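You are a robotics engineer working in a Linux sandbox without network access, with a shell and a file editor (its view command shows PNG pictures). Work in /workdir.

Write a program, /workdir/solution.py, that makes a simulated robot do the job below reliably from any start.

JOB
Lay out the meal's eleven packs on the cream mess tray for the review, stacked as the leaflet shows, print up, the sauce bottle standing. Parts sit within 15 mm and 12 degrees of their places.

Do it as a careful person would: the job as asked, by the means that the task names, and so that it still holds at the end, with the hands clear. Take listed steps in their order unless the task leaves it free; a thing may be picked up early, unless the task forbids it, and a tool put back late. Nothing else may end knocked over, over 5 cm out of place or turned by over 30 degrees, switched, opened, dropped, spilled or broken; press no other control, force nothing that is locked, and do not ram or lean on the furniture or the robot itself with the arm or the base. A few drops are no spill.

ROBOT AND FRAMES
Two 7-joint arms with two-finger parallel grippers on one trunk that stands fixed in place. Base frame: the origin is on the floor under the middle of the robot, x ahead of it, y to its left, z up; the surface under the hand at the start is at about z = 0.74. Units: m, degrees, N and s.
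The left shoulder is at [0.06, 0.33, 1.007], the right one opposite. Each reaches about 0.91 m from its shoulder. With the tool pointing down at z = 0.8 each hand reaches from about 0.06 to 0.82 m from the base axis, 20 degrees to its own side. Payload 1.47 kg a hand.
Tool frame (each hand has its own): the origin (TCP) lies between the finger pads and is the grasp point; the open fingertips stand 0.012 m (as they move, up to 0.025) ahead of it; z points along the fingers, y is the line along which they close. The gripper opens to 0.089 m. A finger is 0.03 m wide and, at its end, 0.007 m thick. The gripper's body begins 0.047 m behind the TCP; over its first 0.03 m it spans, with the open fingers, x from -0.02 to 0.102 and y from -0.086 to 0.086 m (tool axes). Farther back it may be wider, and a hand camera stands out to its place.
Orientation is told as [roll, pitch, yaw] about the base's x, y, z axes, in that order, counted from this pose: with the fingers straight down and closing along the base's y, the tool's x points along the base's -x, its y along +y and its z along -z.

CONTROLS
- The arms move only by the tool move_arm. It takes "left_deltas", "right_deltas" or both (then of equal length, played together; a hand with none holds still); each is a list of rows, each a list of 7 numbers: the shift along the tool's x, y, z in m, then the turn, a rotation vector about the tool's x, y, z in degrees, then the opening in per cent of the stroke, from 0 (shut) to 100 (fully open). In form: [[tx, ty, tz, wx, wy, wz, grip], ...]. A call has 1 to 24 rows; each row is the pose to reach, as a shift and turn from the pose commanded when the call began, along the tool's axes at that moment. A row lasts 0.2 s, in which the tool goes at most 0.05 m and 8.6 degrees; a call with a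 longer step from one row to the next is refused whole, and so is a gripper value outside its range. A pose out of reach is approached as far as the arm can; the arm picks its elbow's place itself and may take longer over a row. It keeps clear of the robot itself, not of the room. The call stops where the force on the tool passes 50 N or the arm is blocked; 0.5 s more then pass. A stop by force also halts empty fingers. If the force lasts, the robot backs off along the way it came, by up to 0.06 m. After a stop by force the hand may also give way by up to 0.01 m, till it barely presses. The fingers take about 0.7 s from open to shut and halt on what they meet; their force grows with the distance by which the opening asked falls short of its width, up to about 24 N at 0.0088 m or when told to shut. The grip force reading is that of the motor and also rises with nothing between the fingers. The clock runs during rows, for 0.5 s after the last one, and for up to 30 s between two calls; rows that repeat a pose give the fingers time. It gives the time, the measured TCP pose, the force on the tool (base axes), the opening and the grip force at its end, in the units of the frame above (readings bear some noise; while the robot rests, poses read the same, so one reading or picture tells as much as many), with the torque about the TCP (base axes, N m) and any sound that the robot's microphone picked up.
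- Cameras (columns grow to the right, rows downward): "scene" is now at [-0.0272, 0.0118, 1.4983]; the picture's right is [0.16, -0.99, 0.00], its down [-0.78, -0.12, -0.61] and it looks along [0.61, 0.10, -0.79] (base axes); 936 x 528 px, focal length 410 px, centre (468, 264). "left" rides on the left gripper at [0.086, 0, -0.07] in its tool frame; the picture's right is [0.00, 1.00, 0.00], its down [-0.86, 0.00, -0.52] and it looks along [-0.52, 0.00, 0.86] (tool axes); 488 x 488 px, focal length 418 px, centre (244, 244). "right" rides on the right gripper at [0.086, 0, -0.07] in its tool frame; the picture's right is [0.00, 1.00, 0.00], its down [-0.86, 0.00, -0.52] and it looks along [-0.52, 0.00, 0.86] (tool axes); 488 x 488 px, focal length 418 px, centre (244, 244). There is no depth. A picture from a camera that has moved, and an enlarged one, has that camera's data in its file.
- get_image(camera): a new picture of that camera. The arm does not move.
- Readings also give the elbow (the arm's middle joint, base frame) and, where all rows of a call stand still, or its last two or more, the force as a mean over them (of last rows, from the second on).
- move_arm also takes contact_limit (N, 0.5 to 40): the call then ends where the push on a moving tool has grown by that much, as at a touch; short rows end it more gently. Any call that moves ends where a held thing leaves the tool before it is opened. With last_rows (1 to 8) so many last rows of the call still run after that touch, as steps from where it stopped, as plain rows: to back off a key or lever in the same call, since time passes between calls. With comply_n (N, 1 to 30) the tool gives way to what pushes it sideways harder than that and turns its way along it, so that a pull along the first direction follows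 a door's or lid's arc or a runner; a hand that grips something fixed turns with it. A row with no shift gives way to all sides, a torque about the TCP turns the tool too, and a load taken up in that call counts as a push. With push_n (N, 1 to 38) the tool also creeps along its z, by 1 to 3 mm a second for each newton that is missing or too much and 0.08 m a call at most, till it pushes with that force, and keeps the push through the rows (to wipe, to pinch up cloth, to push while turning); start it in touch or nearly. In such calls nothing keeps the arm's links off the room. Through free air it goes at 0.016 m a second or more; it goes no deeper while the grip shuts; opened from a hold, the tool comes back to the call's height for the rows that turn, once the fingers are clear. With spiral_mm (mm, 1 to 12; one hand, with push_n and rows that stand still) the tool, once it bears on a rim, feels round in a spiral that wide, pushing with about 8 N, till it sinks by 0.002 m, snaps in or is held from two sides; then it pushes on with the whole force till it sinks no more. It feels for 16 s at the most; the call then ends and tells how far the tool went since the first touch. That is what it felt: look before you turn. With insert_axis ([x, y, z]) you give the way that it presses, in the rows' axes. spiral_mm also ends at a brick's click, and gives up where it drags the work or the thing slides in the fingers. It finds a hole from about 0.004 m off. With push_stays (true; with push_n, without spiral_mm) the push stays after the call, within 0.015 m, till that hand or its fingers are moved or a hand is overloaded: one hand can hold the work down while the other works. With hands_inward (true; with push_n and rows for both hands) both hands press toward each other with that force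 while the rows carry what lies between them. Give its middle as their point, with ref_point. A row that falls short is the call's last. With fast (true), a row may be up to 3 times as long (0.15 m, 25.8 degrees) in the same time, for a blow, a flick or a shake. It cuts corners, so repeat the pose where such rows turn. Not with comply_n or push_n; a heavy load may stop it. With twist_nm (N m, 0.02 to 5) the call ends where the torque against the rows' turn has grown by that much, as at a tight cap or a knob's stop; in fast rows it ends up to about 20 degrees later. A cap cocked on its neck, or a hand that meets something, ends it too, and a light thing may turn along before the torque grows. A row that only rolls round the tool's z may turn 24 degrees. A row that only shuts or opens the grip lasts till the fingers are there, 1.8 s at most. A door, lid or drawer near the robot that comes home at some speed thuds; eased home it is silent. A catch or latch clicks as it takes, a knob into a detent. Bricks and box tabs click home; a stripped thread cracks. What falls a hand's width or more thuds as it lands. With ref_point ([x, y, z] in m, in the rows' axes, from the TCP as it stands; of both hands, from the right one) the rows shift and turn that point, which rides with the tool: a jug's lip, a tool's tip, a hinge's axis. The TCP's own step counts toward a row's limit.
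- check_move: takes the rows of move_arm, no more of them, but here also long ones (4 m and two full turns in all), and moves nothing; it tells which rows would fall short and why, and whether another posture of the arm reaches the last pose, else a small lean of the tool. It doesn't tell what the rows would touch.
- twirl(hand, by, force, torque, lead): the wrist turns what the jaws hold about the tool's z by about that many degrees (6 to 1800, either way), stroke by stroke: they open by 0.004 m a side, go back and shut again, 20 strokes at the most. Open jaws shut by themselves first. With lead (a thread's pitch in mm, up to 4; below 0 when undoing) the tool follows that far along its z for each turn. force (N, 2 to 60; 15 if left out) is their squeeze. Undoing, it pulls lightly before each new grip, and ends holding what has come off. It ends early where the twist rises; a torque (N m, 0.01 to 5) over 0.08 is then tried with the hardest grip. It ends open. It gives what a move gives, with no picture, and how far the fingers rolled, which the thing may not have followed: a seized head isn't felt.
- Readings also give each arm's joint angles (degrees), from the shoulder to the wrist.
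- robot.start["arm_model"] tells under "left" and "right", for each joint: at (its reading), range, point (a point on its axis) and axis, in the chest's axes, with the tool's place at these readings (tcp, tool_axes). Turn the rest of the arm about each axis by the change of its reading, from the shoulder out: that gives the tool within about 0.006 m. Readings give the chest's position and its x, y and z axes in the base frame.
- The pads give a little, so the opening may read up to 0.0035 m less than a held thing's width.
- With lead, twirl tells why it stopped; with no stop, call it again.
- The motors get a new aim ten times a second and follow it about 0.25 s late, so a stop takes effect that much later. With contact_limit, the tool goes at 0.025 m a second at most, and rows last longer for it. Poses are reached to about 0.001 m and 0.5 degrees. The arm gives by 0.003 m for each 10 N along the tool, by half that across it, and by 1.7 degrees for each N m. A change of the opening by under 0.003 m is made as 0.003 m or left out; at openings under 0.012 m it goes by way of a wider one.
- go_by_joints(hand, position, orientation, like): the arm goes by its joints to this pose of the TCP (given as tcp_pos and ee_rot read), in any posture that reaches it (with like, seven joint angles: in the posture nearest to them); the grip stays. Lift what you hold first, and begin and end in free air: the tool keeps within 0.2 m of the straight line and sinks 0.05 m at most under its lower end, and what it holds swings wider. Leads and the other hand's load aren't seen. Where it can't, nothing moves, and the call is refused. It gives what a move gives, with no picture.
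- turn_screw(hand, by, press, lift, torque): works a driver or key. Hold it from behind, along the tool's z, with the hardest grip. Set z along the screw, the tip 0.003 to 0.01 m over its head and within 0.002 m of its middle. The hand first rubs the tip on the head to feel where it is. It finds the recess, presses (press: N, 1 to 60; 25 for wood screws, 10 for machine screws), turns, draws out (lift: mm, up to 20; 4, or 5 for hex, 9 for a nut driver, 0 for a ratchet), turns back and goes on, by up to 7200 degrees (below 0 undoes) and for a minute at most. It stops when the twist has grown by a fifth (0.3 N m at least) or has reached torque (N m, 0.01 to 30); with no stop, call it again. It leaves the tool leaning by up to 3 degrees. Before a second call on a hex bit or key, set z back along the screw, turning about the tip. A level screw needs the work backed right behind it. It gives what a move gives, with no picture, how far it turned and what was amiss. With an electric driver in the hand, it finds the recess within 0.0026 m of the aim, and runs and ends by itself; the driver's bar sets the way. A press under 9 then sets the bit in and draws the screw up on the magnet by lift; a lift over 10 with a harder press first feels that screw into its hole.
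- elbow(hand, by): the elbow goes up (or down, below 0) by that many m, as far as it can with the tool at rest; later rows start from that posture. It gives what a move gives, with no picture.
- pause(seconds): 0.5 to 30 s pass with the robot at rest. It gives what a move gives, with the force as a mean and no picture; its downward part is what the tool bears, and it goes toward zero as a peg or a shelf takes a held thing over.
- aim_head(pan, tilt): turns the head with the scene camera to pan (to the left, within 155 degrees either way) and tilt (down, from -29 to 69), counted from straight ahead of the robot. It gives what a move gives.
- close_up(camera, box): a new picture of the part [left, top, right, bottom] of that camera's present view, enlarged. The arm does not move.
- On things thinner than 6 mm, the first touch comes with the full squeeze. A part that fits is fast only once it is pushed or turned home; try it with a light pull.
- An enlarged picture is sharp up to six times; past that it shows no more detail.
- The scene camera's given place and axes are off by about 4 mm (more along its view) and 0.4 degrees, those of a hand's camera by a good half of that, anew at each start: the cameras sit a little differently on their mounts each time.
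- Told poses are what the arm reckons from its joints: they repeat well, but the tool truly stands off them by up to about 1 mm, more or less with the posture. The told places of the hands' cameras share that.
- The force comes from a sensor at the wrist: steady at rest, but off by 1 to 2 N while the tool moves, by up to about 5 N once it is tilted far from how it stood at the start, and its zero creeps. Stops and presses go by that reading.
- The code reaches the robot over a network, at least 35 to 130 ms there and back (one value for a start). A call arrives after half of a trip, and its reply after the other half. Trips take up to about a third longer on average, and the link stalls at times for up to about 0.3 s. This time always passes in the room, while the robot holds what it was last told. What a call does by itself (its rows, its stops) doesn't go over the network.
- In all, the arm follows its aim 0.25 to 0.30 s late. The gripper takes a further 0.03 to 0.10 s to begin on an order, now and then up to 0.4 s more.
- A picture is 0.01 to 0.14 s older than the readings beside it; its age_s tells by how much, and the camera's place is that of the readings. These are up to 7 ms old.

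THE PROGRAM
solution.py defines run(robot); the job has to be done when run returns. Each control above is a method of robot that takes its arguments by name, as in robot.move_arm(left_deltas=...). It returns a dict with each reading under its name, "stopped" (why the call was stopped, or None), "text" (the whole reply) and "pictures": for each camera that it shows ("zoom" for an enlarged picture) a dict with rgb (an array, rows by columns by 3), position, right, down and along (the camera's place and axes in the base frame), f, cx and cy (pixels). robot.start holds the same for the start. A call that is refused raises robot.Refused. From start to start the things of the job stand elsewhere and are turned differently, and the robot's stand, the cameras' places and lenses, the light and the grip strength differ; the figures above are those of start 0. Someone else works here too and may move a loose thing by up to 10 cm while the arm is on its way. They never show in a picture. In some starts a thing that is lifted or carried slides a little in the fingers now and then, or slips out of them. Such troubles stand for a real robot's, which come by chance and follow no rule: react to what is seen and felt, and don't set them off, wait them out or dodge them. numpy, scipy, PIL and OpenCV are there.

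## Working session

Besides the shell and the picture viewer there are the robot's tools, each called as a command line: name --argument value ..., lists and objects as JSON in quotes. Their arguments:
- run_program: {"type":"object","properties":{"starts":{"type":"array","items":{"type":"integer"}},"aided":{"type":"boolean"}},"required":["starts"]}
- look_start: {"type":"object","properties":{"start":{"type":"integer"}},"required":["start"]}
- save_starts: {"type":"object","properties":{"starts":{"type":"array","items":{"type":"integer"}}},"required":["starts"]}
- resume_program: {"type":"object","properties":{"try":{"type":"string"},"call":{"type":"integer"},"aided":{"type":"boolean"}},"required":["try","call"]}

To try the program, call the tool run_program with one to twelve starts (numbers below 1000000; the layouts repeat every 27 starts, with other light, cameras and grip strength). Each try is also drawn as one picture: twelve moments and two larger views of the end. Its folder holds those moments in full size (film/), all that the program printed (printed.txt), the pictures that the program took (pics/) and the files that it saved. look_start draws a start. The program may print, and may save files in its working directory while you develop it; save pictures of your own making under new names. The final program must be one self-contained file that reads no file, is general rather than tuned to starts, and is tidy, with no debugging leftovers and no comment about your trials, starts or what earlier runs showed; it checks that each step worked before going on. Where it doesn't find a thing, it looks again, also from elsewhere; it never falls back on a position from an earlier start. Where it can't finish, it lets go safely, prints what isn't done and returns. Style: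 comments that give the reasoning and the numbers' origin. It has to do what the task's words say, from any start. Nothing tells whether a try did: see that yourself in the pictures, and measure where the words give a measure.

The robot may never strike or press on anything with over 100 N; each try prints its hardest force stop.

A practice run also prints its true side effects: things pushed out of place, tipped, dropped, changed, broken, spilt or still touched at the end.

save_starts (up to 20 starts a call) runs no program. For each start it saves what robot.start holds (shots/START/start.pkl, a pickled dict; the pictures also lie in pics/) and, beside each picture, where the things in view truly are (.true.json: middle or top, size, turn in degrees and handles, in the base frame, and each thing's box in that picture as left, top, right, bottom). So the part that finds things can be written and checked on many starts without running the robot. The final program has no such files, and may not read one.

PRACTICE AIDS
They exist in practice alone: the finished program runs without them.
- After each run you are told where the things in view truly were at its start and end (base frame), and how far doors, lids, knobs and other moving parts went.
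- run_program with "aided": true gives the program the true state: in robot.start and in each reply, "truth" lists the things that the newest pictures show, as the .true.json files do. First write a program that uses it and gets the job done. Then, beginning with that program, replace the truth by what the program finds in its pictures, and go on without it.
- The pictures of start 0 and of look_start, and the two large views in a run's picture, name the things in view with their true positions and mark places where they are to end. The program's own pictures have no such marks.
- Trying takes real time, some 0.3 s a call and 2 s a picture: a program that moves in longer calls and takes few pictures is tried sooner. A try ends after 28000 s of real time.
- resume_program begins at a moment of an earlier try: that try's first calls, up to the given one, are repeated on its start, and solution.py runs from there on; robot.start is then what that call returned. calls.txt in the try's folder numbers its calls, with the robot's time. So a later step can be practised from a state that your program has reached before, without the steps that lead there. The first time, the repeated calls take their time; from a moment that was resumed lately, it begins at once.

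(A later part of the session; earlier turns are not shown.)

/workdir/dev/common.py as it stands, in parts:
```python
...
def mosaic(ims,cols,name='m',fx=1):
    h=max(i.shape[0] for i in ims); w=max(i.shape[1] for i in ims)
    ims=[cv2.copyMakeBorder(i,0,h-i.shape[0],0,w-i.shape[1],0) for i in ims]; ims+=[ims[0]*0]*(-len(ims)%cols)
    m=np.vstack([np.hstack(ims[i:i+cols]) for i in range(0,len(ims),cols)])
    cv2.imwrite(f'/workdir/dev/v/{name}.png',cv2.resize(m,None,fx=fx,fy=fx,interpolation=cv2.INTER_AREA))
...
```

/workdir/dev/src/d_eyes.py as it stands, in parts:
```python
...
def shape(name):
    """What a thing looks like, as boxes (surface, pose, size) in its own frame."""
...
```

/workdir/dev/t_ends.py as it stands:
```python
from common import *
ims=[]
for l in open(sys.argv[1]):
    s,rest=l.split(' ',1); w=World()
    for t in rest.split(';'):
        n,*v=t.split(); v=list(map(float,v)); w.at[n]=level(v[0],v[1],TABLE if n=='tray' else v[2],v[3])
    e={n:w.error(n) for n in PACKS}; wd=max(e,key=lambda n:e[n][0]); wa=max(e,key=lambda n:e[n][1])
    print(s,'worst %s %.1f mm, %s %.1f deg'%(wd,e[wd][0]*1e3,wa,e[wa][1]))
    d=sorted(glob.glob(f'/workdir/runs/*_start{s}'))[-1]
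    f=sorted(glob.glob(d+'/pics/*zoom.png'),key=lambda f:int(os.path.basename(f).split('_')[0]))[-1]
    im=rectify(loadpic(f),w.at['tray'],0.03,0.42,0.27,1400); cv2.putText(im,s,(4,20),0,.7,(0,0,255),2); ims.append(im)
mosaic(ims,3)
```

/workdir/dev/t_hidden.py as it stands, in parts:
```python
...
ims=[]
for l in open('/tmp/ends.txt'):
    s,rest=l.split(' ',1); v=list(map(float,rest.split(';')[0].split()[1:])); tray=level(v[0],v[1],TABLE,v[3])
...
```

View /workdir/dev/v/h.png

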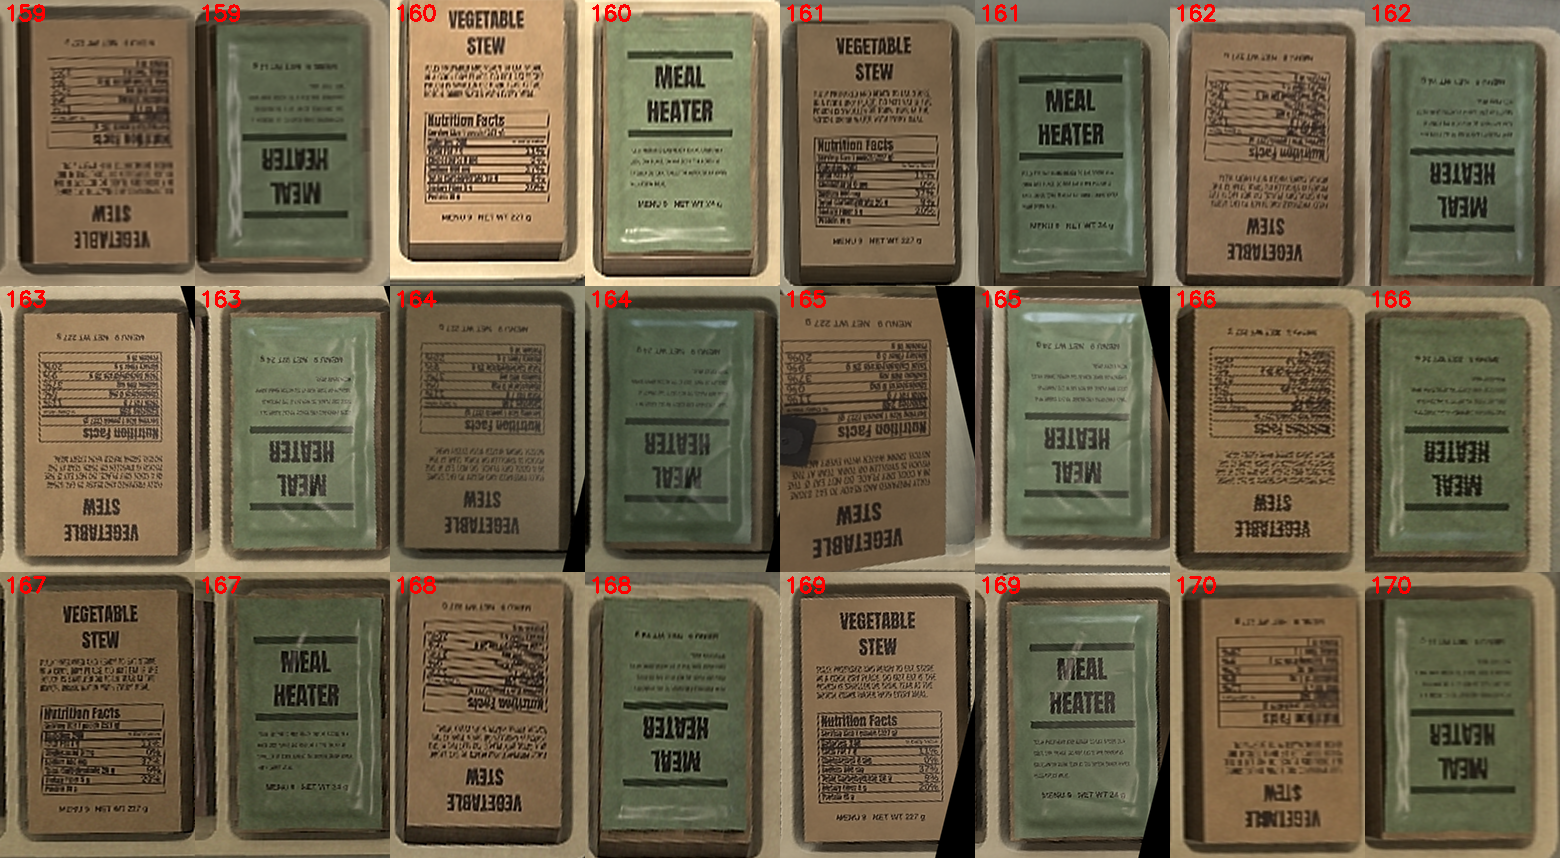

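View /workdir/dev/v/l.png

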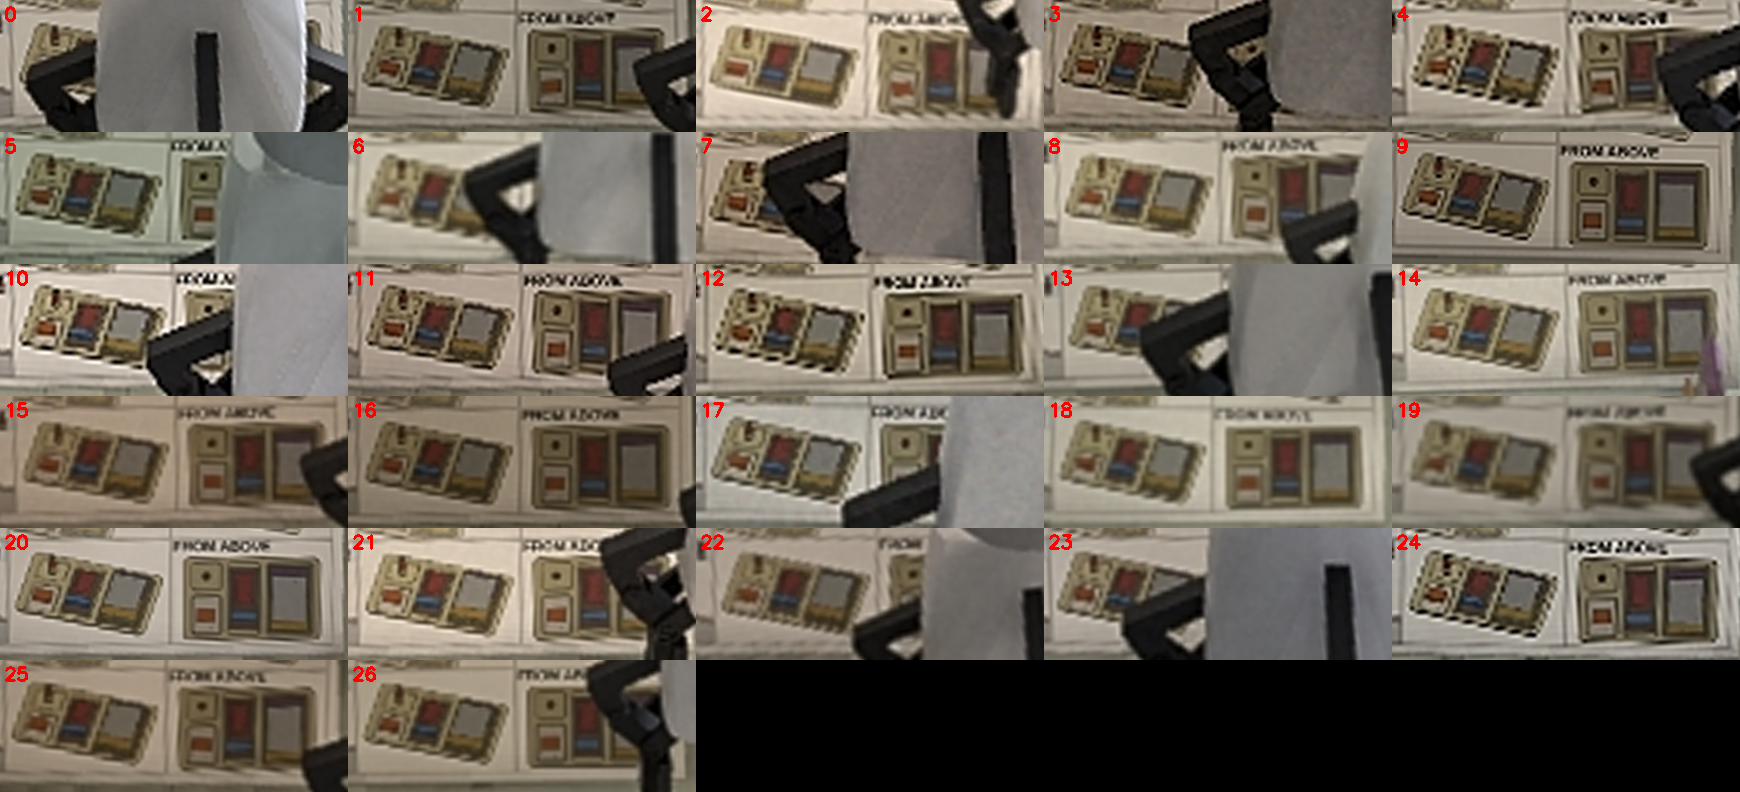

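```bash
cd /workdir/dev; python3 - <<'E'
from common import *
def im(s,f):
    i=cv2.imread(f'/workdir/runs/028_start{s}/pics/{f}.png'); i=cv2.resize(i,None,fx=360/i.shape[0],fy=360/i.shape[0]); i=i[:,:480].copy(); cv2.putText(i,f'{s} {f}',(4,20),0,.7,(0,0,255),2); return i
mosaic([im(159,f) for f in('201_zoom','204_left','210_zoom','213_left')]+[im(165,f) for f in('247_zoom','251_left','254_left','257_zoom')],4,'s')
E
```

```text
(no output)
```

View /workdir/dev/v/s.png

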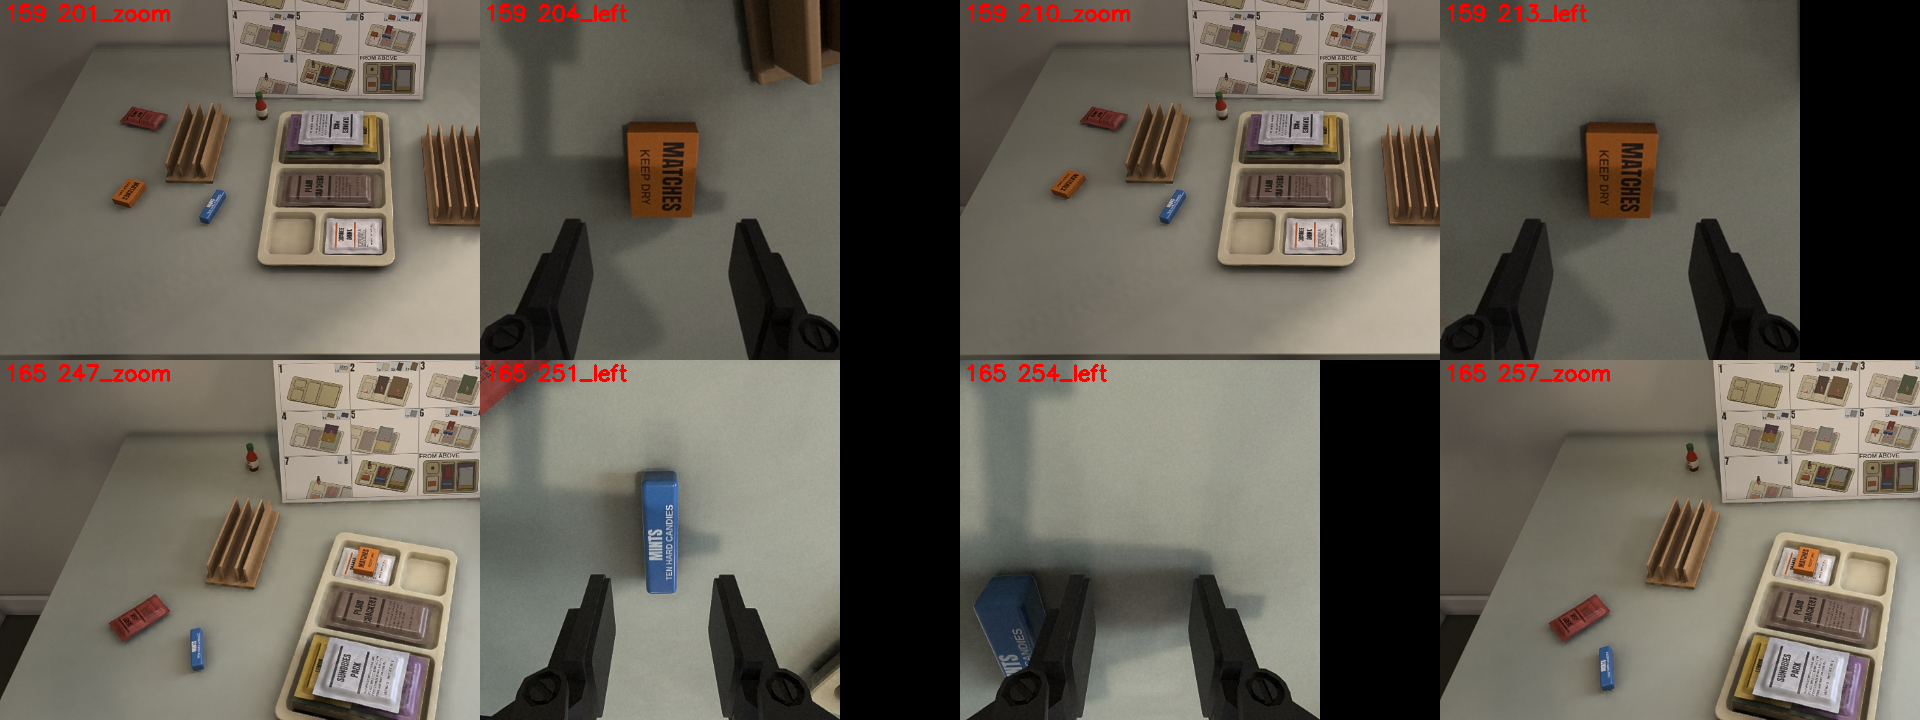

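run_program --starts '[171,172,173,174,175,176,177,178,179,180,181,182]'

```text
start 171: the program ran to its end; ended at 446 s after 262 calls; force stops 0; side effects: none; picture: runs/029_start171/film.png
truly, at the start (base frame, m): mess tray middle [0.618, 0.035, 0.749], turned -90.0 degrees; stew carton middle [0.632, -0.369, 0.809], turned -63.0 degrees; heater sleeve middle [0.61, -0.328, 0.806], turned -63.0 degrees; raisin pouch middle [0.619, -0.217, 0.802], turned -63.0 degrees; cake pouch middle [0.516, -0.271, 0.802], turned -63.0 degrees; sundries pack middle [0.589, -0.286, 0.798], turned -63.0 degrees; cracker pouch middle [0.495, 0.347, 0.791], turned -85.0 degrees; jam pouch middle [0.614, 0.447, 0.748], turned 7.0 degrees; mint roll middle [0.41, 0.2, 0.749], turned 85.0 degrees; orange drink sachet middle [0.499, 0.3, 0.787], turned -85.0 degrees; match box middle [0.722, 0.429, 0.748], turned -40.0 degrees; mini sauce bottle middle [0.67, 0.315, 0.772], turned 94.0 degrees; pouch rack middle [0.497, 0.323, 0.764], turned -85.0 degrees; pouch rack middle [0.599, -0.307, 0.764], turned -63.0 degrees
truly, at the end (base frame, m): mess tray middle [0.618, 0.035, 0.749], turned -90.0 degrees; stew carton middle [0.616, -0.066, 0.753], turned -90.0 degrees; heater sleeve middle [0.616, -0.071, 0.768], turned 90.0 degrees; raisin pouch middle [0.661, -0.072, 0.779], turned -90.0 degrees; cake pouch middle [0.568, -0.074, 0.779], turned -90.0 degrees; sundries pack middle [0.615, -0.072, 0.792], turned -90.0 degrees; cracker pouch middle [0.618, 0.059, 0.751], turned -89.0 degrees; jam pouch middle [0.642, 0.06, 0.767], turned -90.0 degrees; mint roll middle [0.568, 0.061, 0.768], turned 90.0 degrees; orange drink sachet middle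 [0.569, 0.162, 0.747], turned 90.0 degrees; match box middle [0.571, 0.164, 0.759], turned -90.0 degrees; mini sauce bottle middle [0.678, 0.164, 0.775], turned 94.0 degrees; pouch rack middle [0.497, 0.323, 0.764], turned -85.0 degrees
All eleven packs are seen in their places.

start 172: the program ran to its end; ended at 454 s after 264 calls; force stops 0; side effects: none; picture: runs/029_start172/film.png
truly, at the start (base frame, m): mess tray middle [0.531, 0.044, 0.749], turned 140.0 degrees; stew carton middle [0.679, -0.372, 0.809], turned -72.0 degrees; heater sleeve middle [0.664, -0.327, 0.806], turned -72.0 degrees; raisin pouch middle [0.69, -0.22, 0.802], turned -72.0 degrees; cake pouch middle [0.579, -0.256, 0.802], turned -72.0 degrees; sundries pack middle [0.649, -0.283, 0.798], turned -72.0 degrees; cracker pouch middle [0.663, 0.372, 0.791], turned -81.0 degrees; jam pouch middle [0.634, 0.496, 0.748], turned 33.0 degrees; mint roll middle [0.493, 0.433, 0.749], turned -126.0 degrees; orange drink sachet middle [0.67, 0.325, 0.787], turned -81.0 degrees; match box middle [0.489, 0.347, 0.748], turned -126.0 degrees; mini sauce bottle middle [0.93, 0.328, 0.772], turned -29.0 degrees; pouch rack middle [0.666, 0.348, 0.764], turned -81.0 degrees; pouch rack middle [0.657, -0.305, 0.764], turned -72.0 degrees
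truly, at the end (base frame, m): mess tray middle [0.531, 0.044, 0.749], turned 140.0 degrees; stew carton middle [0.449, 0.108, 0.753], turned -40.0 degrees; heater sleeve middle [0.445, 0.11, 0.768], turned -40.0 degrees; raisin pouch middle [0.419, 0.075, 0.779], turned -39.0 degrees; cake pouch middle [0.479, 0.147, 0.779], turned -38.0 degrees; sundries pack middle [0.448, 0.111, 0.792], turned -40.0 degrees; cracker pouch middle [0.553, 0.028, 0.751], turned -40.0 degrees; jam pouch middle [0.53, 0.01, 0.767], turned 140.0 degrees; mint roll middle [0.58, 0.068, 0.768], turned 140.0 degrees; orange drink sachet middle [0.652, 0.003, 0.747], turned -40.0 degrees; match box middle [0.657, 0.0, 0.759], turned 141.0 degrees; mini sauce bottle middle [0.589, -0.084, 0.775], turned -8.0 degrees
All eleven packs are seen in their places.

start 173: the program ran to its end; ended at 436 s after 250 calls; force stops 0; side effects: none; picture: runs/029_start173/film.png
truly, at the start (base frame, m): mess tray middle [0.515, -0.034, 0.749], turned -13.0 degrees; stew carton middle [0.477, -0.44, 0.809], turned -113.0 degrees; heater sleeve middle [0.495, -0.397, 0.806], turned -113.0 degrees; raisin pouch middle [0.584, -0.332, 0.802], turned -113.0 degrees; cake pouch middle [0.476, -0.288, 0.802], turned -113.0 degrees; sundries pack middle [0.512, -0.353, 0.798], turned -113.0 degrees; cracker pouch middle [0.623, 0.215, 0.791], turned -88.0 degrees; jam pouch middle [0.463, 0.3, 0.748], turned -102.0 degrees; mint roll middle [0.591, 0.3, 0.749], turned -119.0 degrees; orange drink sachet middle [0.624, 0.168, 0.787], turned -88.0 degrees; match box middle [0.742, 0.363, 0.748], turned 129.0 degrees; mini sauce bottle middle [0.857, 0.289, 0.772], turned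 -78.0 degrees; pouch rack middle [0.504, -0.375, 0.764], turned -112.0 degrees; pouch rack middle [0.623, 0.192, 0.764], turned -88.0 degrees
truly, at the end (base frame, m): mess tray middle [0.515, -0.034, 0.749], turned -13.0 degrees; stew carton middle [0.614, -0.059, 0.753], turned 167.0 degrees; heater sleeve middle [0.617, -0.059, 0.768], turned 168.0 degrees; raisin pouch middle [0.623, -0.014, 0.779], turned 167.0 degrees; cake pouch middle [0.603, -0.104, 0.779], turned 167.0 degrees; sundries pack middle [0.621, -0.061, 0.792], turned 167.0 degrees; cracker pouch middle [0.495, -0.029, 0.751], turned -12.0 degrees; jam pouch middle [0.497, -0.002, 0.767], turned 167.0 degrees; mint roll middle [0.481, -0.078, 0.768], turned 168.0 degrees; orange drink sachet middle [0.378, -0.053, 0.747], turned -13.0 degrees; match box middle [0.38, -0.053, 0.759], turned 168.0 degrees; mini sauce bottle middle [0.403, 0.054, 0.775], turned -89.0 degrees; pouch rack middle [0.504, -0.375, 0.764], turned -112.0 degrees
All eleven packs are seen in their places.

start 174: the program ran to its end; ended at 478 s after 285 calls; force stops 0; side effects: none; picture: runs/029_start174/film.png
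truly, at the start (base frame, m): mess tray middle [0.604, 0.043, 0.749], turned 4.0 degrees; stew carton middle [0.676, -0.3, 0.809], turned -100.0 degrees; heater sleeve middle [0.684, -0.253, 0.806], turned -100.0 degrees; raisin pouch middle [0.756, -0.17, 0.802], turned -100.0 degrees; cake pouch middle [0.642, -0.151, 0.802], turned -100.0 degrees; sundries pack middle [0.692, -0.207, 0.798], turned -100.0 degrees; cracker pouch middle [0.66, 0.342, 0.791], turned -85.0 degrees; jam pouch middle [0.691, 0.465, 0.748], turned -26.0 degrees; mint roll middle [0.882, 0.44, 0.749], turned -81.0 degrees; orange drink sachet middle [0.664, 0.295, 0.787], turned -85.0 degrees; match box middle [0.545, 0.219, 0.748], turned 31.0 degrees; mini sauce bottle middle [0.435, 0.302, 0.772], turned 138.0 degrees; pouch rack middle [0.688, -0.23, 0.764], turned -100.0 degrees; pouch rack middle [0.662, 0.319, 0.764], turned -85.0 degrees
truly, at the end (base frame, m): mess tray middle [0.604, 0.043, 0.749], turned 4.0 degrees; stew carton middle [0.708, 0.053, 0.753], turned -176.0 degrees; heater sleeve middle [0.711, 0.049, 0.768], turned -176.0 degrees; raisin pouch middle [0.697, 0.099, 0.779], turned -175.0 degrees; cake pouch middle [0.709, 0.008, 0.779], turned -176.0 degrees; sundries pack middle [0.709, 0.05, 0.792], turned -176.0 degrees; cracker pouch middle [0.582, 0.041, 0.751], turned 4.0 degrees; jam pouch middle [0.582, 0.068, 0.767], turned -175.0 degrees; mint roll middle [0.588, -0.009, 0.768], turned -175.0 degrees; orange drink sachet middle [0.479, -0.014, 0.747], turned 4.0 degrees; match box middle [0.483, -0.013, 0.759], turned 5.0 degrees; mini sauce bottle middle [0.475, 0.096, 0.775], turned 112.0 degrees
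heater: stopped in row 5 (right hand): the held thing left the tool; the commanded pose is now the measured one
matches: it is no longer between the fingers
All eleven packs are seen in their places.

start 175: the program ran to its end; ended at 428 s after 251 calls; force stops 0; side effects: none; picture: runs/029_start175/film.png
truly, at the start (base frame, m): mess tray middle [0.627, -0.055, 0.749], turned -84.0 degrees; stew carton middle [0.55, -0.45, 0.809], turned -94.0 degrees; heater sleeve middle [0.552, -0.403, 0.806], turned -93.0 degrees; raisin pouch middle [0.615, -0.312, 0.802], turned -94.0 degrees; cake pouch middle [0.499, -0.307, 0.802], turned -94.0 degrees; sundries pack middle [0.555, -0.356, 0.798], turned -94.0 degrees; cracker pouch middle [0.683, 0.258, 0.791], turned -98.0 degrees; jam pouch middle [0.557, 0.369, 0.748], turned 91.0 degrees; mint roll middle [0.372, 0.228, 0.749], turned 174.0 degrees; orange drink sachet middle [0.676, 0.212, 0.787], turned -98.0 degrees; match box middle [0.621, 0.44, 0.748], turned 28.0 degrees; mini sauce bottle middle [0.854, 0.25, 0.772], turned 127.0 degrees; pouch rack middle [0.679, 0.235, 0.764], turned -98.0 degrees; pouch rack middle [0.554, -0.38, 0.764], turned -93.0 degrees
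truly, at the end (base frame, m): mess tray middle [0.627, -0.055, 0.749], turned -84.0 degrees; stew carton middle [0.637, -0.158, 0.753], turned 96.0 degrees; heater sleeve middle [0.639, -0.155, 0.768], turned 97.0 degrees; raisin pouch middle [0.683, -0.156, 0.779], turned -83.0 degrees; cake pouch middle [0.593, -0.162, 0.779], turned 97.0 degrees; sundries pack middle [0.638, -0.161, 0.792], turned -83.0 degrees; cracker pouch middle [0.624, -0.039, 0.751], turned -84.0 degrees; jam pouch middle [0.652, -0.03, 0.767], turned 96.0 degrees; mint roll middle [0.576, -0.037, 0.768], turned -84.0 degrees; orange drink sachet middle [0.566, 0.068, 0.747], turned -84.0 degrees; match box middle [0.568, 0.067, 0.759], turned -84.0 degrees; mini sauce bottle middle [0.674, 0.078, 0.775], turned 104.0 degrees; pouch rack middle [0.554, -0.38, 0.764], turned -93.0 degrees
mints: it is no longer between the fingers
All eleven packs are seen in their places.

start 176: the program ran to its end; ended at 448 s after 262 calls; force stops 0; side effects: none; picture: runs/029_start176/film.png
truly, at the start (base frame, m): mess tray middle [0.613, -0.053, 0.749], turned -175.0 degrees; stew carton middle [0.678, -0.401, 0.809], turned -100.0 degrees; heater sleeve middle [0.685, -0.355, 0.806], turned -100.0 degrees; raisin pouch middle [0.757, -0.271, 0.802], turned -100.0 degrees; cake pouch middle [0.643, -0.253, 0.802], turned -100.0 degrees; sundries pack middle [0.693, -0.309, 0.798], turned -100.0 degrees; cracker pouch middle [0.61, 0.22, 0.791], turned -96.0 degrees; jam pouch middle [0.92, 0.332, 0.748], turned 112.0 degrees; mint roll middle [0.794, 0.178, 0.749], turned -10.0 degrees; orange drink sachet middle [0.605, 0.173, 0.787], turned -96.0 degrees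; match box middle [0.706, 0.304, 0.748], turned 55.0 degrees; mini sauce bottle middle [0.813, 0.258, 0.772], turned 109.0 degrees; pouch rack middle [0.689, -0.332, 0.764], turned -99.0 degrees
truly, at the end (base frame, m): mess tray middle [0.613, -0.053, 0.749], turned -175.0 degrees; stew carton middle [0.509, -0.065, 0.753], turned -175.0 degrees; heater sleeve middle [0.502, -0.066, 0.768], turned -175.0 degrees; raisin pouch middle [0.508, -0.111, 0.779], turned -175.0 degrees; cake pouch middle [0.502, -0.016, 0.779], turned -175.0 degrees; sundries pack middle [0.501, -0.064, 0.792], turned -175.0 degrees; cracker pouch middle [0.641, -0.053, 0.751], turned 5.0 degrees; jam pouch middle [0.638, -0.079, 0.767], turned -175.0 degrees; mint roll middle [0.631, -0.003, 0.768], turned 5.0 degrees; orange drink sachet middle [0.736, 0.004, 0.747], turned 5.0 degrees; match box middle [0.734, 0.003, 0.759], turned 5.0 degrees; mini sauce bottle middle [0.745, -0.103, 0.775], turned 84.0 degrees
All eleven packs are seen in their places.

start 177: the program ran to its end; ended at 549 s after 309 calls; force stops 0; side effects: none; picture: runs/029_start177/film.png
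truly, at the start (base frame, m): mess tray middle [0.529, -0.033, 0.749], turned -166.0 degrees; stew carton middle [0.567, -0.414, 0.809], turned -125.0 degrees; heater sleeve middle [0.593, -0.375, 0.806], turned -125.0 degrees; raisin pouch middle [0.694, -0.329, 0.802], turned -125.0 degrees; cake pouch middle [0.598, -0.264, 0.802], turned -125.0 degrees; sundries pack middle [0.62, -0.336, 0.798], turned -125.0 degrees; cracker pouch middle [0.633, 0.24, 0.791], turned -87.0 degrees; jam pouch middle [0.504, 0.407, 0.748], turned -53.0 degrees; mint roll middle [0.683, 0.374, 0.749], turned 46.0 degrees; orange drink sachet middle [0.636, 0.193, 0.787], turned -87.0 degrees; match box middle [0.868, 0.298, 0.748], turned 16.0 degrees; mini sauce bottle middle [0.523, 0.313, 0.772], turned 20.0 degrees; pouch rack middle [0.634, 0.217, 0.764], turned -87.0 degrees; pouch rack middle [0.607, -0.355, 0.764], turned -124.0 degrees
truly, at the end (base frame, m): mess tray middle [0.529, -0.033, 0.749], turned -166.0 degrees; stew carton middle [0.42, -0.059, 0.753], turned -166.0 degrees; heater sleeve middle [0.427, -0.059, 0.768], turned -166.0 degrees; raisin pouch middle [0.438, -0.104, 0.779], turned 13.0 degrees; cake pouch middle [0.418, -0.015, 0.779], turned -167.0 degrees; sundries pack middle [0.427, -0.058, 0.792], turned -166.0 degrees; cracker pouch middle [0.556, -0.026, 0.751], turned 14.0 degrees; jam pouch middle [0.557, -0.056, 0.767], turned -166.0 degrees; mint roll middle [0.541, 0.021, 0.768], turned 14.0 degrees; orange drink sachet middle [0.645, 0.045, 0.747], turned 14.0 degrees; match box middle [0.641, 0.043, 0.759], turned 14.0 degrees; mini sauce bottle middle [0.665, -0.061, 0.775], turned 4.0 degrees
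jam: stopped in row 3 (left hand): the held thing left the tool; the commanded pose is now the measured one
All eleven packs are seen in their places.

start 178: the program ran to its end; ended at 467 s after 266 calls; force stops 0; side effects: none; picture: runs/029_start178/film.png
truly, at the start (base frame, m): mess tray middle [0.599, -0.057, 0.749], turned -5.0 degrees; stew carton middle [0.622, -0.401, 0.809], turned -62.0 degrees; heater sleeve middle [0.6, -0.359, 0.806], turned -62.0 degrees; raisin pouch middle [0.606, -0.249, 0.802], turned -62.0 degrees; cake pouch middle [0.504, -0.304, 0.802], turned -62.0 degrees; sundries pack middle [0.577, -0.318, 0.798], turned -62.0 degrees; cracker pouch middle [0.695, 0.274, 0.791], turned -95.0 degrees; jam pouch middle [0.488, 0.377, 0.748], turned -162.0 degrees; mint roll middle [0.765, 0.333, 0.749], turned -177.0 degrees; orange drink sachet middle [0.691, 0.227, 0.787], turned -95.0 degrees; match box middle [0.548, 0.135, 0.748], turned 26.0 degrees; mini sauce bottle middle [0.692, 0.115, 0.772], turned -6.0 degrees; pouch rack middle [0.693, 0.251, 0.764], turned -95.0 degrees; pouch rack middle [0.588, -0.339, 0.764], turned -61.0 degrees
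truly, at the end (base frame, m): mess tray middle [0.599, -0.057, 0.749], turned -5.0 degrees; stew carton middle [0.7, -0.067, 0.753], turned 175.0 degrees; heater sleeve middle [0.701, -0.069, 0.768], turned 175.0 degrees; raisin pouch middle [0.71, -0.02, 0.779], turned 174.0 degrees; cake pouch middle [0.701, -0.113, 0.779], turned 173.0 degrees; sundries pack middle [0.704, -0.065, 0.792], turned 174.0 degrees; cracker pouch middle [0.58, -0.054, 0.751], turned -5.0 degrees; jam pouch middle [0.58, -0.028, 0.767], turned 175.0 degrees; mint roll middle [0.575, -0.105, 0.768], turned 175.0 degrees; orange drink sachet middle [0.464, -0.093, 0.747], turned -5.0 degrees; match box middle [0.47, -0.093, 0.759], turned -5.0 degrees; mini sauce bottle middle [0.479, 0.016, 0.775], turned -11.0 degrees; pouch rack middle [0.588, -0.339, 0.764], turned -61.0 degrees
All eleven packs are seen in their places.

start 179: the program ran to its end; ended at 445 s after 272 calls; force stops 0; side effects: none; picture: runs/029_start179/film.png
truly, at the start (base frame, m): mess tray middle [0.658, -0.029, 0.749], turned -76.0 degrees; stew carton middle [0.683, -0.428, 0.809], turned -89.0 degrees; heater sleeve middle [0.682, -0.381, 0.806], turned -89.0 degrees; raisin pouch middle [0.738, -0.286, 0.802], turned -89.0 degrees; cake pouch middle [0.622, -0.289, 0.802], turned -89.0 degrees; sundries pack middle [0.681, -0.334, 0.798], turned -89.0 degrees; cracker pouch middle [0.659, 0.285, 0.791], turned -86.0 degrees; jam pouch middle [0.471, 0.252, 0.748], turned -155.0 degrees; mint roll middle [0.84, 0.272, 0.749], turned 77.0 degrees; orange drink sachet middle [0.662, 0.238, 0.787], turned -86.0 degrees; match box middle [0.644, 0.431, 0.748], turned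 -59.0 degrees; mini sauce bottle middle [0.91, 0.301, 0.772], turned -73.0 degrees; pouch rack middle [0.682, -0.358, 0.764], turned -89.0 degrees
truly, at the end (base frame, m): mess tray middle [0.658, -0.029, 0.749], turned -76.0 degrees; stew carton middle [0.684, -0.128, 0.753], turned -76.0 degrees; heater sleeve middle [0.681, -0.134, 0.768], turned -76.0 degrees; raisin pouch middle [0.728, -0.122, 0.779], turned -77.0 degrees; cake pouch middle [0.636, -0.145, 0.779], turned 104.0 degrees; sundries pack middle [0.68, -0.133, 0.792], turned -76.0 degrees; cracker pouch middle [0.65, -0.014, 0.751], turned -76.0 degrees; jam pouch middle [0.675, -0.003, 0.767], turned -76.0 degrees; mint roll middle [0.602, -0.022, 0.768], turned 104.0 degrees; orange drink sachet middle [0.58, 0.075, 0.747], turned -76.0 degrees; match box middle [0.581, 0.084, 0.759], turned -76.0 degrees; mini sauce bottle middle [0.684, 0.107, 0.775], turned -89.0 degrees
All eleven packs are seen in their places.

start 180: the program ran to its end; ended at 463 s after 282 calls; force stops 0; side effects: none; picture: runs/029_start180/film.png
truly, at the start (base frame, m): mess tray middle [0.61, -0.059, 0.749], turned 22.0 degrees; stew carton middle [0.613, -0.464, 0.809], turned -75.0 degrees; heater sleeve middle [0.6, -0.419, 0.806], turned -75.0 degrees; raisin pouch middle [0.63, -0.313, 0.802], turned -75.0 degrees; cake pouch middle [0.519, -0.344, 0.802], turned -75.0 degrees; sundries pack middle [0.587, -0.374, 0.798], turned -75.0 degrees; cracker pouch middle [0.733, 0.211, 0.791], turned -85.0 degrees; jam pouch middle [0.632, 0.302, 0.748], turned -114.0 degrees; mint roll middle [0.721, 0.348, 0.749], turned 67.0 degrees; orange drink sachet middle [0.738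, 0.165, 0.787], turned -85.0 degrees; match box middle [0.844, 0.339, 0.748], turned -58.0 degrees; mini sauce bottle middle [0.529, 0.405, 0.772], turned 149.0 degrees; pouch rack middle [0.594, -0.396, 0.764], turned -74.0 degrees
truly, at the end (base frame, m): mess tray middle [0.61, -0.059, 0.749], turned 22.0 degrees; stew carton middle [0.706, -0.017, 0.753], turned -158.0 degrees; heater sleeve middle [0.705, -0.018, 0.768], turned -158.0 degrees; raisin pouch middle [0.683, 0.022, 0.779], turned -158.0 degrees; cake pouch middle [0.721, -0.064, 0.779], turned -159.0 degrees; sundries pack middle [0.711, -0.015, 0.792], turned -159.0 degrees; cracker pouch middle [0.588, -0.063, 0.751], turned 22.0 degrees; jam pouch middle [0.58, -0.041, 0.767], turned -158.0 degrees; mint roll middle [0.61, -0.111, 0.768], turned 22.0 degrees; orange drink sachet middle [0.505, -0.15, 0.747], turned 22.0 degrees; match box middle [0.51, -0.148, 0.759], turned -158.0 degrees; mini sauce bottle middle [0.47, -0.047, 0.775], turned 111.0 degrees; pouch rack middle [0.594, -0.396, 0.764], turned -74.0 degrees
matches: it is no longer between the fingers
All eleven packs are seen in their places.

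start 181: the program ran to its end; ended at 505 s after 287 calls; force stops 0; side effects: none; picture: runs/029_start181/film.png
truly, at the start (base frame, m): mess tray middle [0.61, -0.139, 0.749], turned -177.0 degrees; stew carton middle [0.678, -0.443, 0.809], turned -90.0 degrees; heater sleeve middle [0.678, -0.396, 0.806], turned -90.0 degrees; raisin pouch middle [0.735, -0.302, 0.802], turned -90.0 degrees; cake pouch middle [0.619, -0.303, 0.802], turned -90.0 degrees; sundries pack middle [0.678, -0.349, 0.798], turned -90.0 degrees; cracker pouch middle [0.742, 0.274, 0.791], turned -91.0 degrees; jam pouch middle [0.576, 0.294, 0.748], turned 84.0 degrees; mint roll middle [0.513, 0.039, 0.749], turned 157.0 degrees; orange drink sachet middle [0.741, 0.227, 0.787], turned -91.0 degrees; match box middle [0.896, 0.339, 0.748], turned -156.0 degrees; mini sauce bottle middle [0.728, 0.055, 0.772], turned 146.0 degrees; pouch rack middle [0.742, 0.251, 0.764], turned -91.0 degrees
truly, at the end (base frame, m): mess tray middle [0.61, -0.139, 0.749], turned -177.0 degrees; stew carton middle [0.507, -0.146, 0.753], turned -178.0 degrees; heater sleeve middle [0.504, -0.143, 0.768], turned -177.0 degrees; raisin pouch middle [0.507, -0.193, 0.779], turned -178.0 degrees; cake pouch middle [0.501, -0.098, 0.779], turned -178.0 degrees; sundries pack middle [0.501, -0.145, 0.792], turned -177.0 degrees; cracker pouch middle [0.636, -0.136, 0.751], turned 2.0 degrees; jam pouch middle [0.632, -0.169, 0.767], turned 2.0 degrees; mint roll middle [0.633, -0.09, 0.768], turned -177.0 degrees; orange drink sachet middle [0.732, -0.085, 0.747], turned 2.0 degrees; match box middle [0.734, -0.088, 0.759], turned -177.0 degrees; mini sauce bottle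 middle [0.74, -0.196, 0.775], turned 118.0 degrees
All eleven packs are seen in their places.

start 182: the program ran to its end; ended at 422 s after 251 calls; force stops 0; side effects: none; picture: runs/029_start182/film.png
truly, at the start (base frame, m): mess tray middle [0.513, -0.056, 0.749], turned -12.0 degrees; stew carton middle [0.698, -0.419, 0.809], turned -90.0 degrees; heater sleeve middle [0.698, -0.372, 0.806], turned -90.0 degrees; raisin pouch middle [0.755, -0.277, 0.802], turned -90.0 degrees; cake pouch middle [0.639, -0.278, 0.802], turned -90.0 degrees; sundries pack middle [0.697, -0.325, 0.798], turned -90.0 degrees; cracker pouch middle [0.507, 0.259, 0.791], turned -127.0 degrees; jam pouch middle [0.531, 0.411, 0.748], turned 6.0 degrees; mint roll middle [0.683, 0.128, 0.749], turned -177.0 degrees; orange drink sachet middle [0.479, 0.222, 0.787], turned -127.0 degrees; match box middle [0.722, 0.475, 0.748], turned 96.0 degrees; mini sauce bottle middle [0.867, 0.249, 0.772], turned -112.0 degrees; pouch rack middle [0.493, 0.24, 0.764], turned -127.0 degrees; pouch rack middle [0.698, -0.348, 0.764], turned -89.0 degrees
truly, at the end (base frame, m): mess tray middle [0.514, -0.056, 0.749], turned -12.0 degrees; stew carton middle [0.618, -0.078, 0.753], turned 168.0 degrees; heater sleeve middle [0.62, -0.072, 0.768], turned 169.0 degrees; raisin pouch middle [0.621, -0.031, 0.779], turned 168.0 degrees; cake pouch middle [0.607, -0.119, 0.779], turned 168.0 degrees; sundries pack middle [0.617, -0.076, 0.792], turned 168.0 degrees; cracker pouch middle [0.493, -0.052, 0.751], turned -13.0 degrees; jam pouch middle [0.498, -0.022, 0.767], turned 168.0 degrees; mint roll middle [0.48, -0.1, 0.768], turned 168.0 degrees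; orange drink sachet middle [0.381, -0.077, 0.747], turned -13.0 degrees; match box middle [0.377, -0.075, 0.759], turned -12.0 degrees; mini sauce bottle middle [0.399, 0.029, 0.775], turned -63.0 degrees
All eleven packs are seen in their places.
```

```bash
cd /workdir; cmp solution.py runs/029_start171/solution.py && cmp solution.py runs/028_start159/solution.py && echo same; cat > /tmp/ends2.txt <<'E'
171 tray .618 .035 .749 -90;stew .616 -.066 .753 -90;heater .616 -.071 .768 90;raisins .661 -.072 .779 -90;cake .568 -.074 .779 -90;sundries .615 -.072 .792 -90;cracker .618 .059 .751 -89;jam .642 .06 .767 -90;mints .568 .061 .768 90;sachet .569 .162 .747 90;matches .571 .164 .759 -90;bottle .678 .164 .775 94
172 tray .531 .044 .749 140;stew .449 .108 .753 -40;heater .445 .11 .768 -40;raisins .419 .075 .779 -39;cake .479 .147 .779 -38;sundries .448 .111 .792 -40;cracker .553 .028 .751 -40;jam .53 .01 .767 140;mints .58 .068 .768 140;sachet .652 .003 .747 -40;matches .657 .0 .759 141;bottle .589 -.084 .775 -8
173 tray .515 -.034 .749 -13;stew .614 -.059 .753 167;heater .617 -.059 .768 168;raisins .623 -.014 .779 167;cake .603 -.104 .779 167;sundries .621 -.061 .792 167;cracker .495 -.029 .751 -12;jam .497 -.002 .767 167;mints .481 -.078 .768 168;sachet .378 -.053 .747 -13;matches .38 -.053 .759 168;bottle .403 .054 .775 -89
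174 tray .604 .043 .749 4;stew .708 .053 .753 -176;heater .711 .049 .768 -176;raisins .697 .099 .779 -175;cake .709 .008 .779 -176;sundries .709 .05 .792 -176;cracker .582 .041 .751 4;jam .582 .068 .767 -175;mints .588 -.009 .768 -175;sachet .479 -.014 .747 4;matches .483 -.013 .759 5;bottle .475 .096 .775 112
175 tray .627 -.055 .749 -84;stew .637 -.158 .753 96;heater .639 -.155 .768 97;raisins .683 -.156 .779 -83;cake .593 -.162 .779 97;sundries .638 -.161 .792 -83;cracker .624 -.039 .751 -84;jam .652 -.03 .767 96;mints .576 -.037 .768 -84;sachet .566 .068 .747 -84;matches .568 .067 .759 -84;bottle .674 .078 .775 104
176 tray .613 -.053 .749 -175;stew .509 -.065 .753 -175;heater .502 -.066 .768 -175;raisins .508 -.111 .779 -175;cake .502 -.016 .779 -175;sundries .501 -.064 .792 -175;cracker .641 -.053 .751 5;jam .638 -.079 .767 -175;mints .631 -.003 .768 5;sachet .736 .004 .747 5;matches .734 .003 .759 5;bottle .745 -.103 .775 84
177 tray .529 -.033 .749 -166;stew .42 -.059 .753 -166;heater .427 -.059 .768 -166;raisins .438 -.104 .779 13;cake .418 -.015 .779 -167;sundries .427 -.058 .792 -166;cracker .556 -.026 .751 14;jam .557 -.056 .767 -166;mints .541 .021 .768 14;sachet .645 .045 .747 14;matches .641 .043 .759 14;bottle .665 -.061 .775 4
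178 tray .599 -.057 .749 -5;stew .7 -.067 .753 175;heater .701 -.069 .768 175;raisins .71 -.02 .779 174;cake .701 -.113 .779 173;sundries .704 -.065 .792 174;cracker .58 -.054 .751 -5;jam .58 -.028 .767 175;mints .575 -.105 .768 175;sachet .464 -.093 .747 -5;matches .47 -.093 .759 -5;bottle .479 .016 .775 -11
179 tray .658 -.029 .749 -76;stew .684 -.128 .753 -76;heater .681 -.134 .768 -76;raisins .728 -.122 .779 -77;cake .636 -.145 .779 104;sundries .68 -.133 .792 -76;cracker .65 -.014 .751 -76;jam .675 -.003 .767 -76;mints .602 -.022 .768 104;sachet .58 .075 .747 -76;matches .581 .084 .759 -76;bottle .684 .107 .775 -89
180 tray .61 -.059 .749 22;stew .706 -.017 .753 -158;heater .705 -.018 .768 -158;raisins .683 .022 .779 -158;cake .721 -.064 .779 -159;sundries .711 -.015 .792 -159;cracker .588 -.063 .751 22;jam .58 -.041 .767 -158;mints .61 -.111 .768 22;sachet .505 -.15 .747 22;matches .51 -.148 .759 -158;bottle .47 -.047 .775 111
181 tray .61 -.139 .749 -177;stew .507 -.146 .753 -178;heater .504 -.143 .768 -177;raisins .507 -.193 .779 -178;cake .501 -.098 .779 -178;sundries .501 -.145 .792 -177;cracker .636 -.136 .751 2;jam .632 -.169 .767 2;mints .633 -.09 .768 -177;sachet .732 -.085 .747 2;matches .734 -.088 .759 -177;bottle .74 -.196 .775 118
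182 tray .514 -.056 .749 -12;stew .618 -.078 .753 168;heater .62 -.072 .768 169;raisins .621 -.031 .779 168;cake .607 -.119 .779 168;sundries .617 -.076 .792 168;cracker .493 -.052 .751 -13;jam .498 -.022 .767 168;mints .48 -.1 .768 168;sachet .381 -.077 .747 -13;matches .377 -.075 .759 -12;bottle .399 .029 .775 -63
E
cd dev; export OMP_NUM_THREADS=1; python3 t_ends.py /tmp/ends2.txt; sed -i "s#open('/tmp/ends.txt')#open(sys.argv[1])#" t_hidden.py; python3 t_hidden.py /tmp/ends2.txt
```

```text
same
171 worst stew 5.1 mm, cracker 1.0 deg
172 worst sachet 7.3 mm, cake 2.0 deg
173 worst raisins 5.9 mm, cracker 1.0 deg
174 worst raisins 9.3 mm, raisins 1.0 deg
175 worst cracker 6.3 mm, heater 1.0 deg
176 worst sundries 6.9 mm, bottle 0.0 deg
177 worst stew 6.5 mm, raisins 1.0 deg
178 worst sachet 5.3 mm, cake 2.0 deg
179 worst sachet 7.9 mm, raisins 1.0 deg
180 worst raisins 7.7 mm, cake 1.0 deg
181 worst jam 4.1 mm, cracker 1.0 deg
182 worst heater 6.5 mm, cracker 1.0 deg
```

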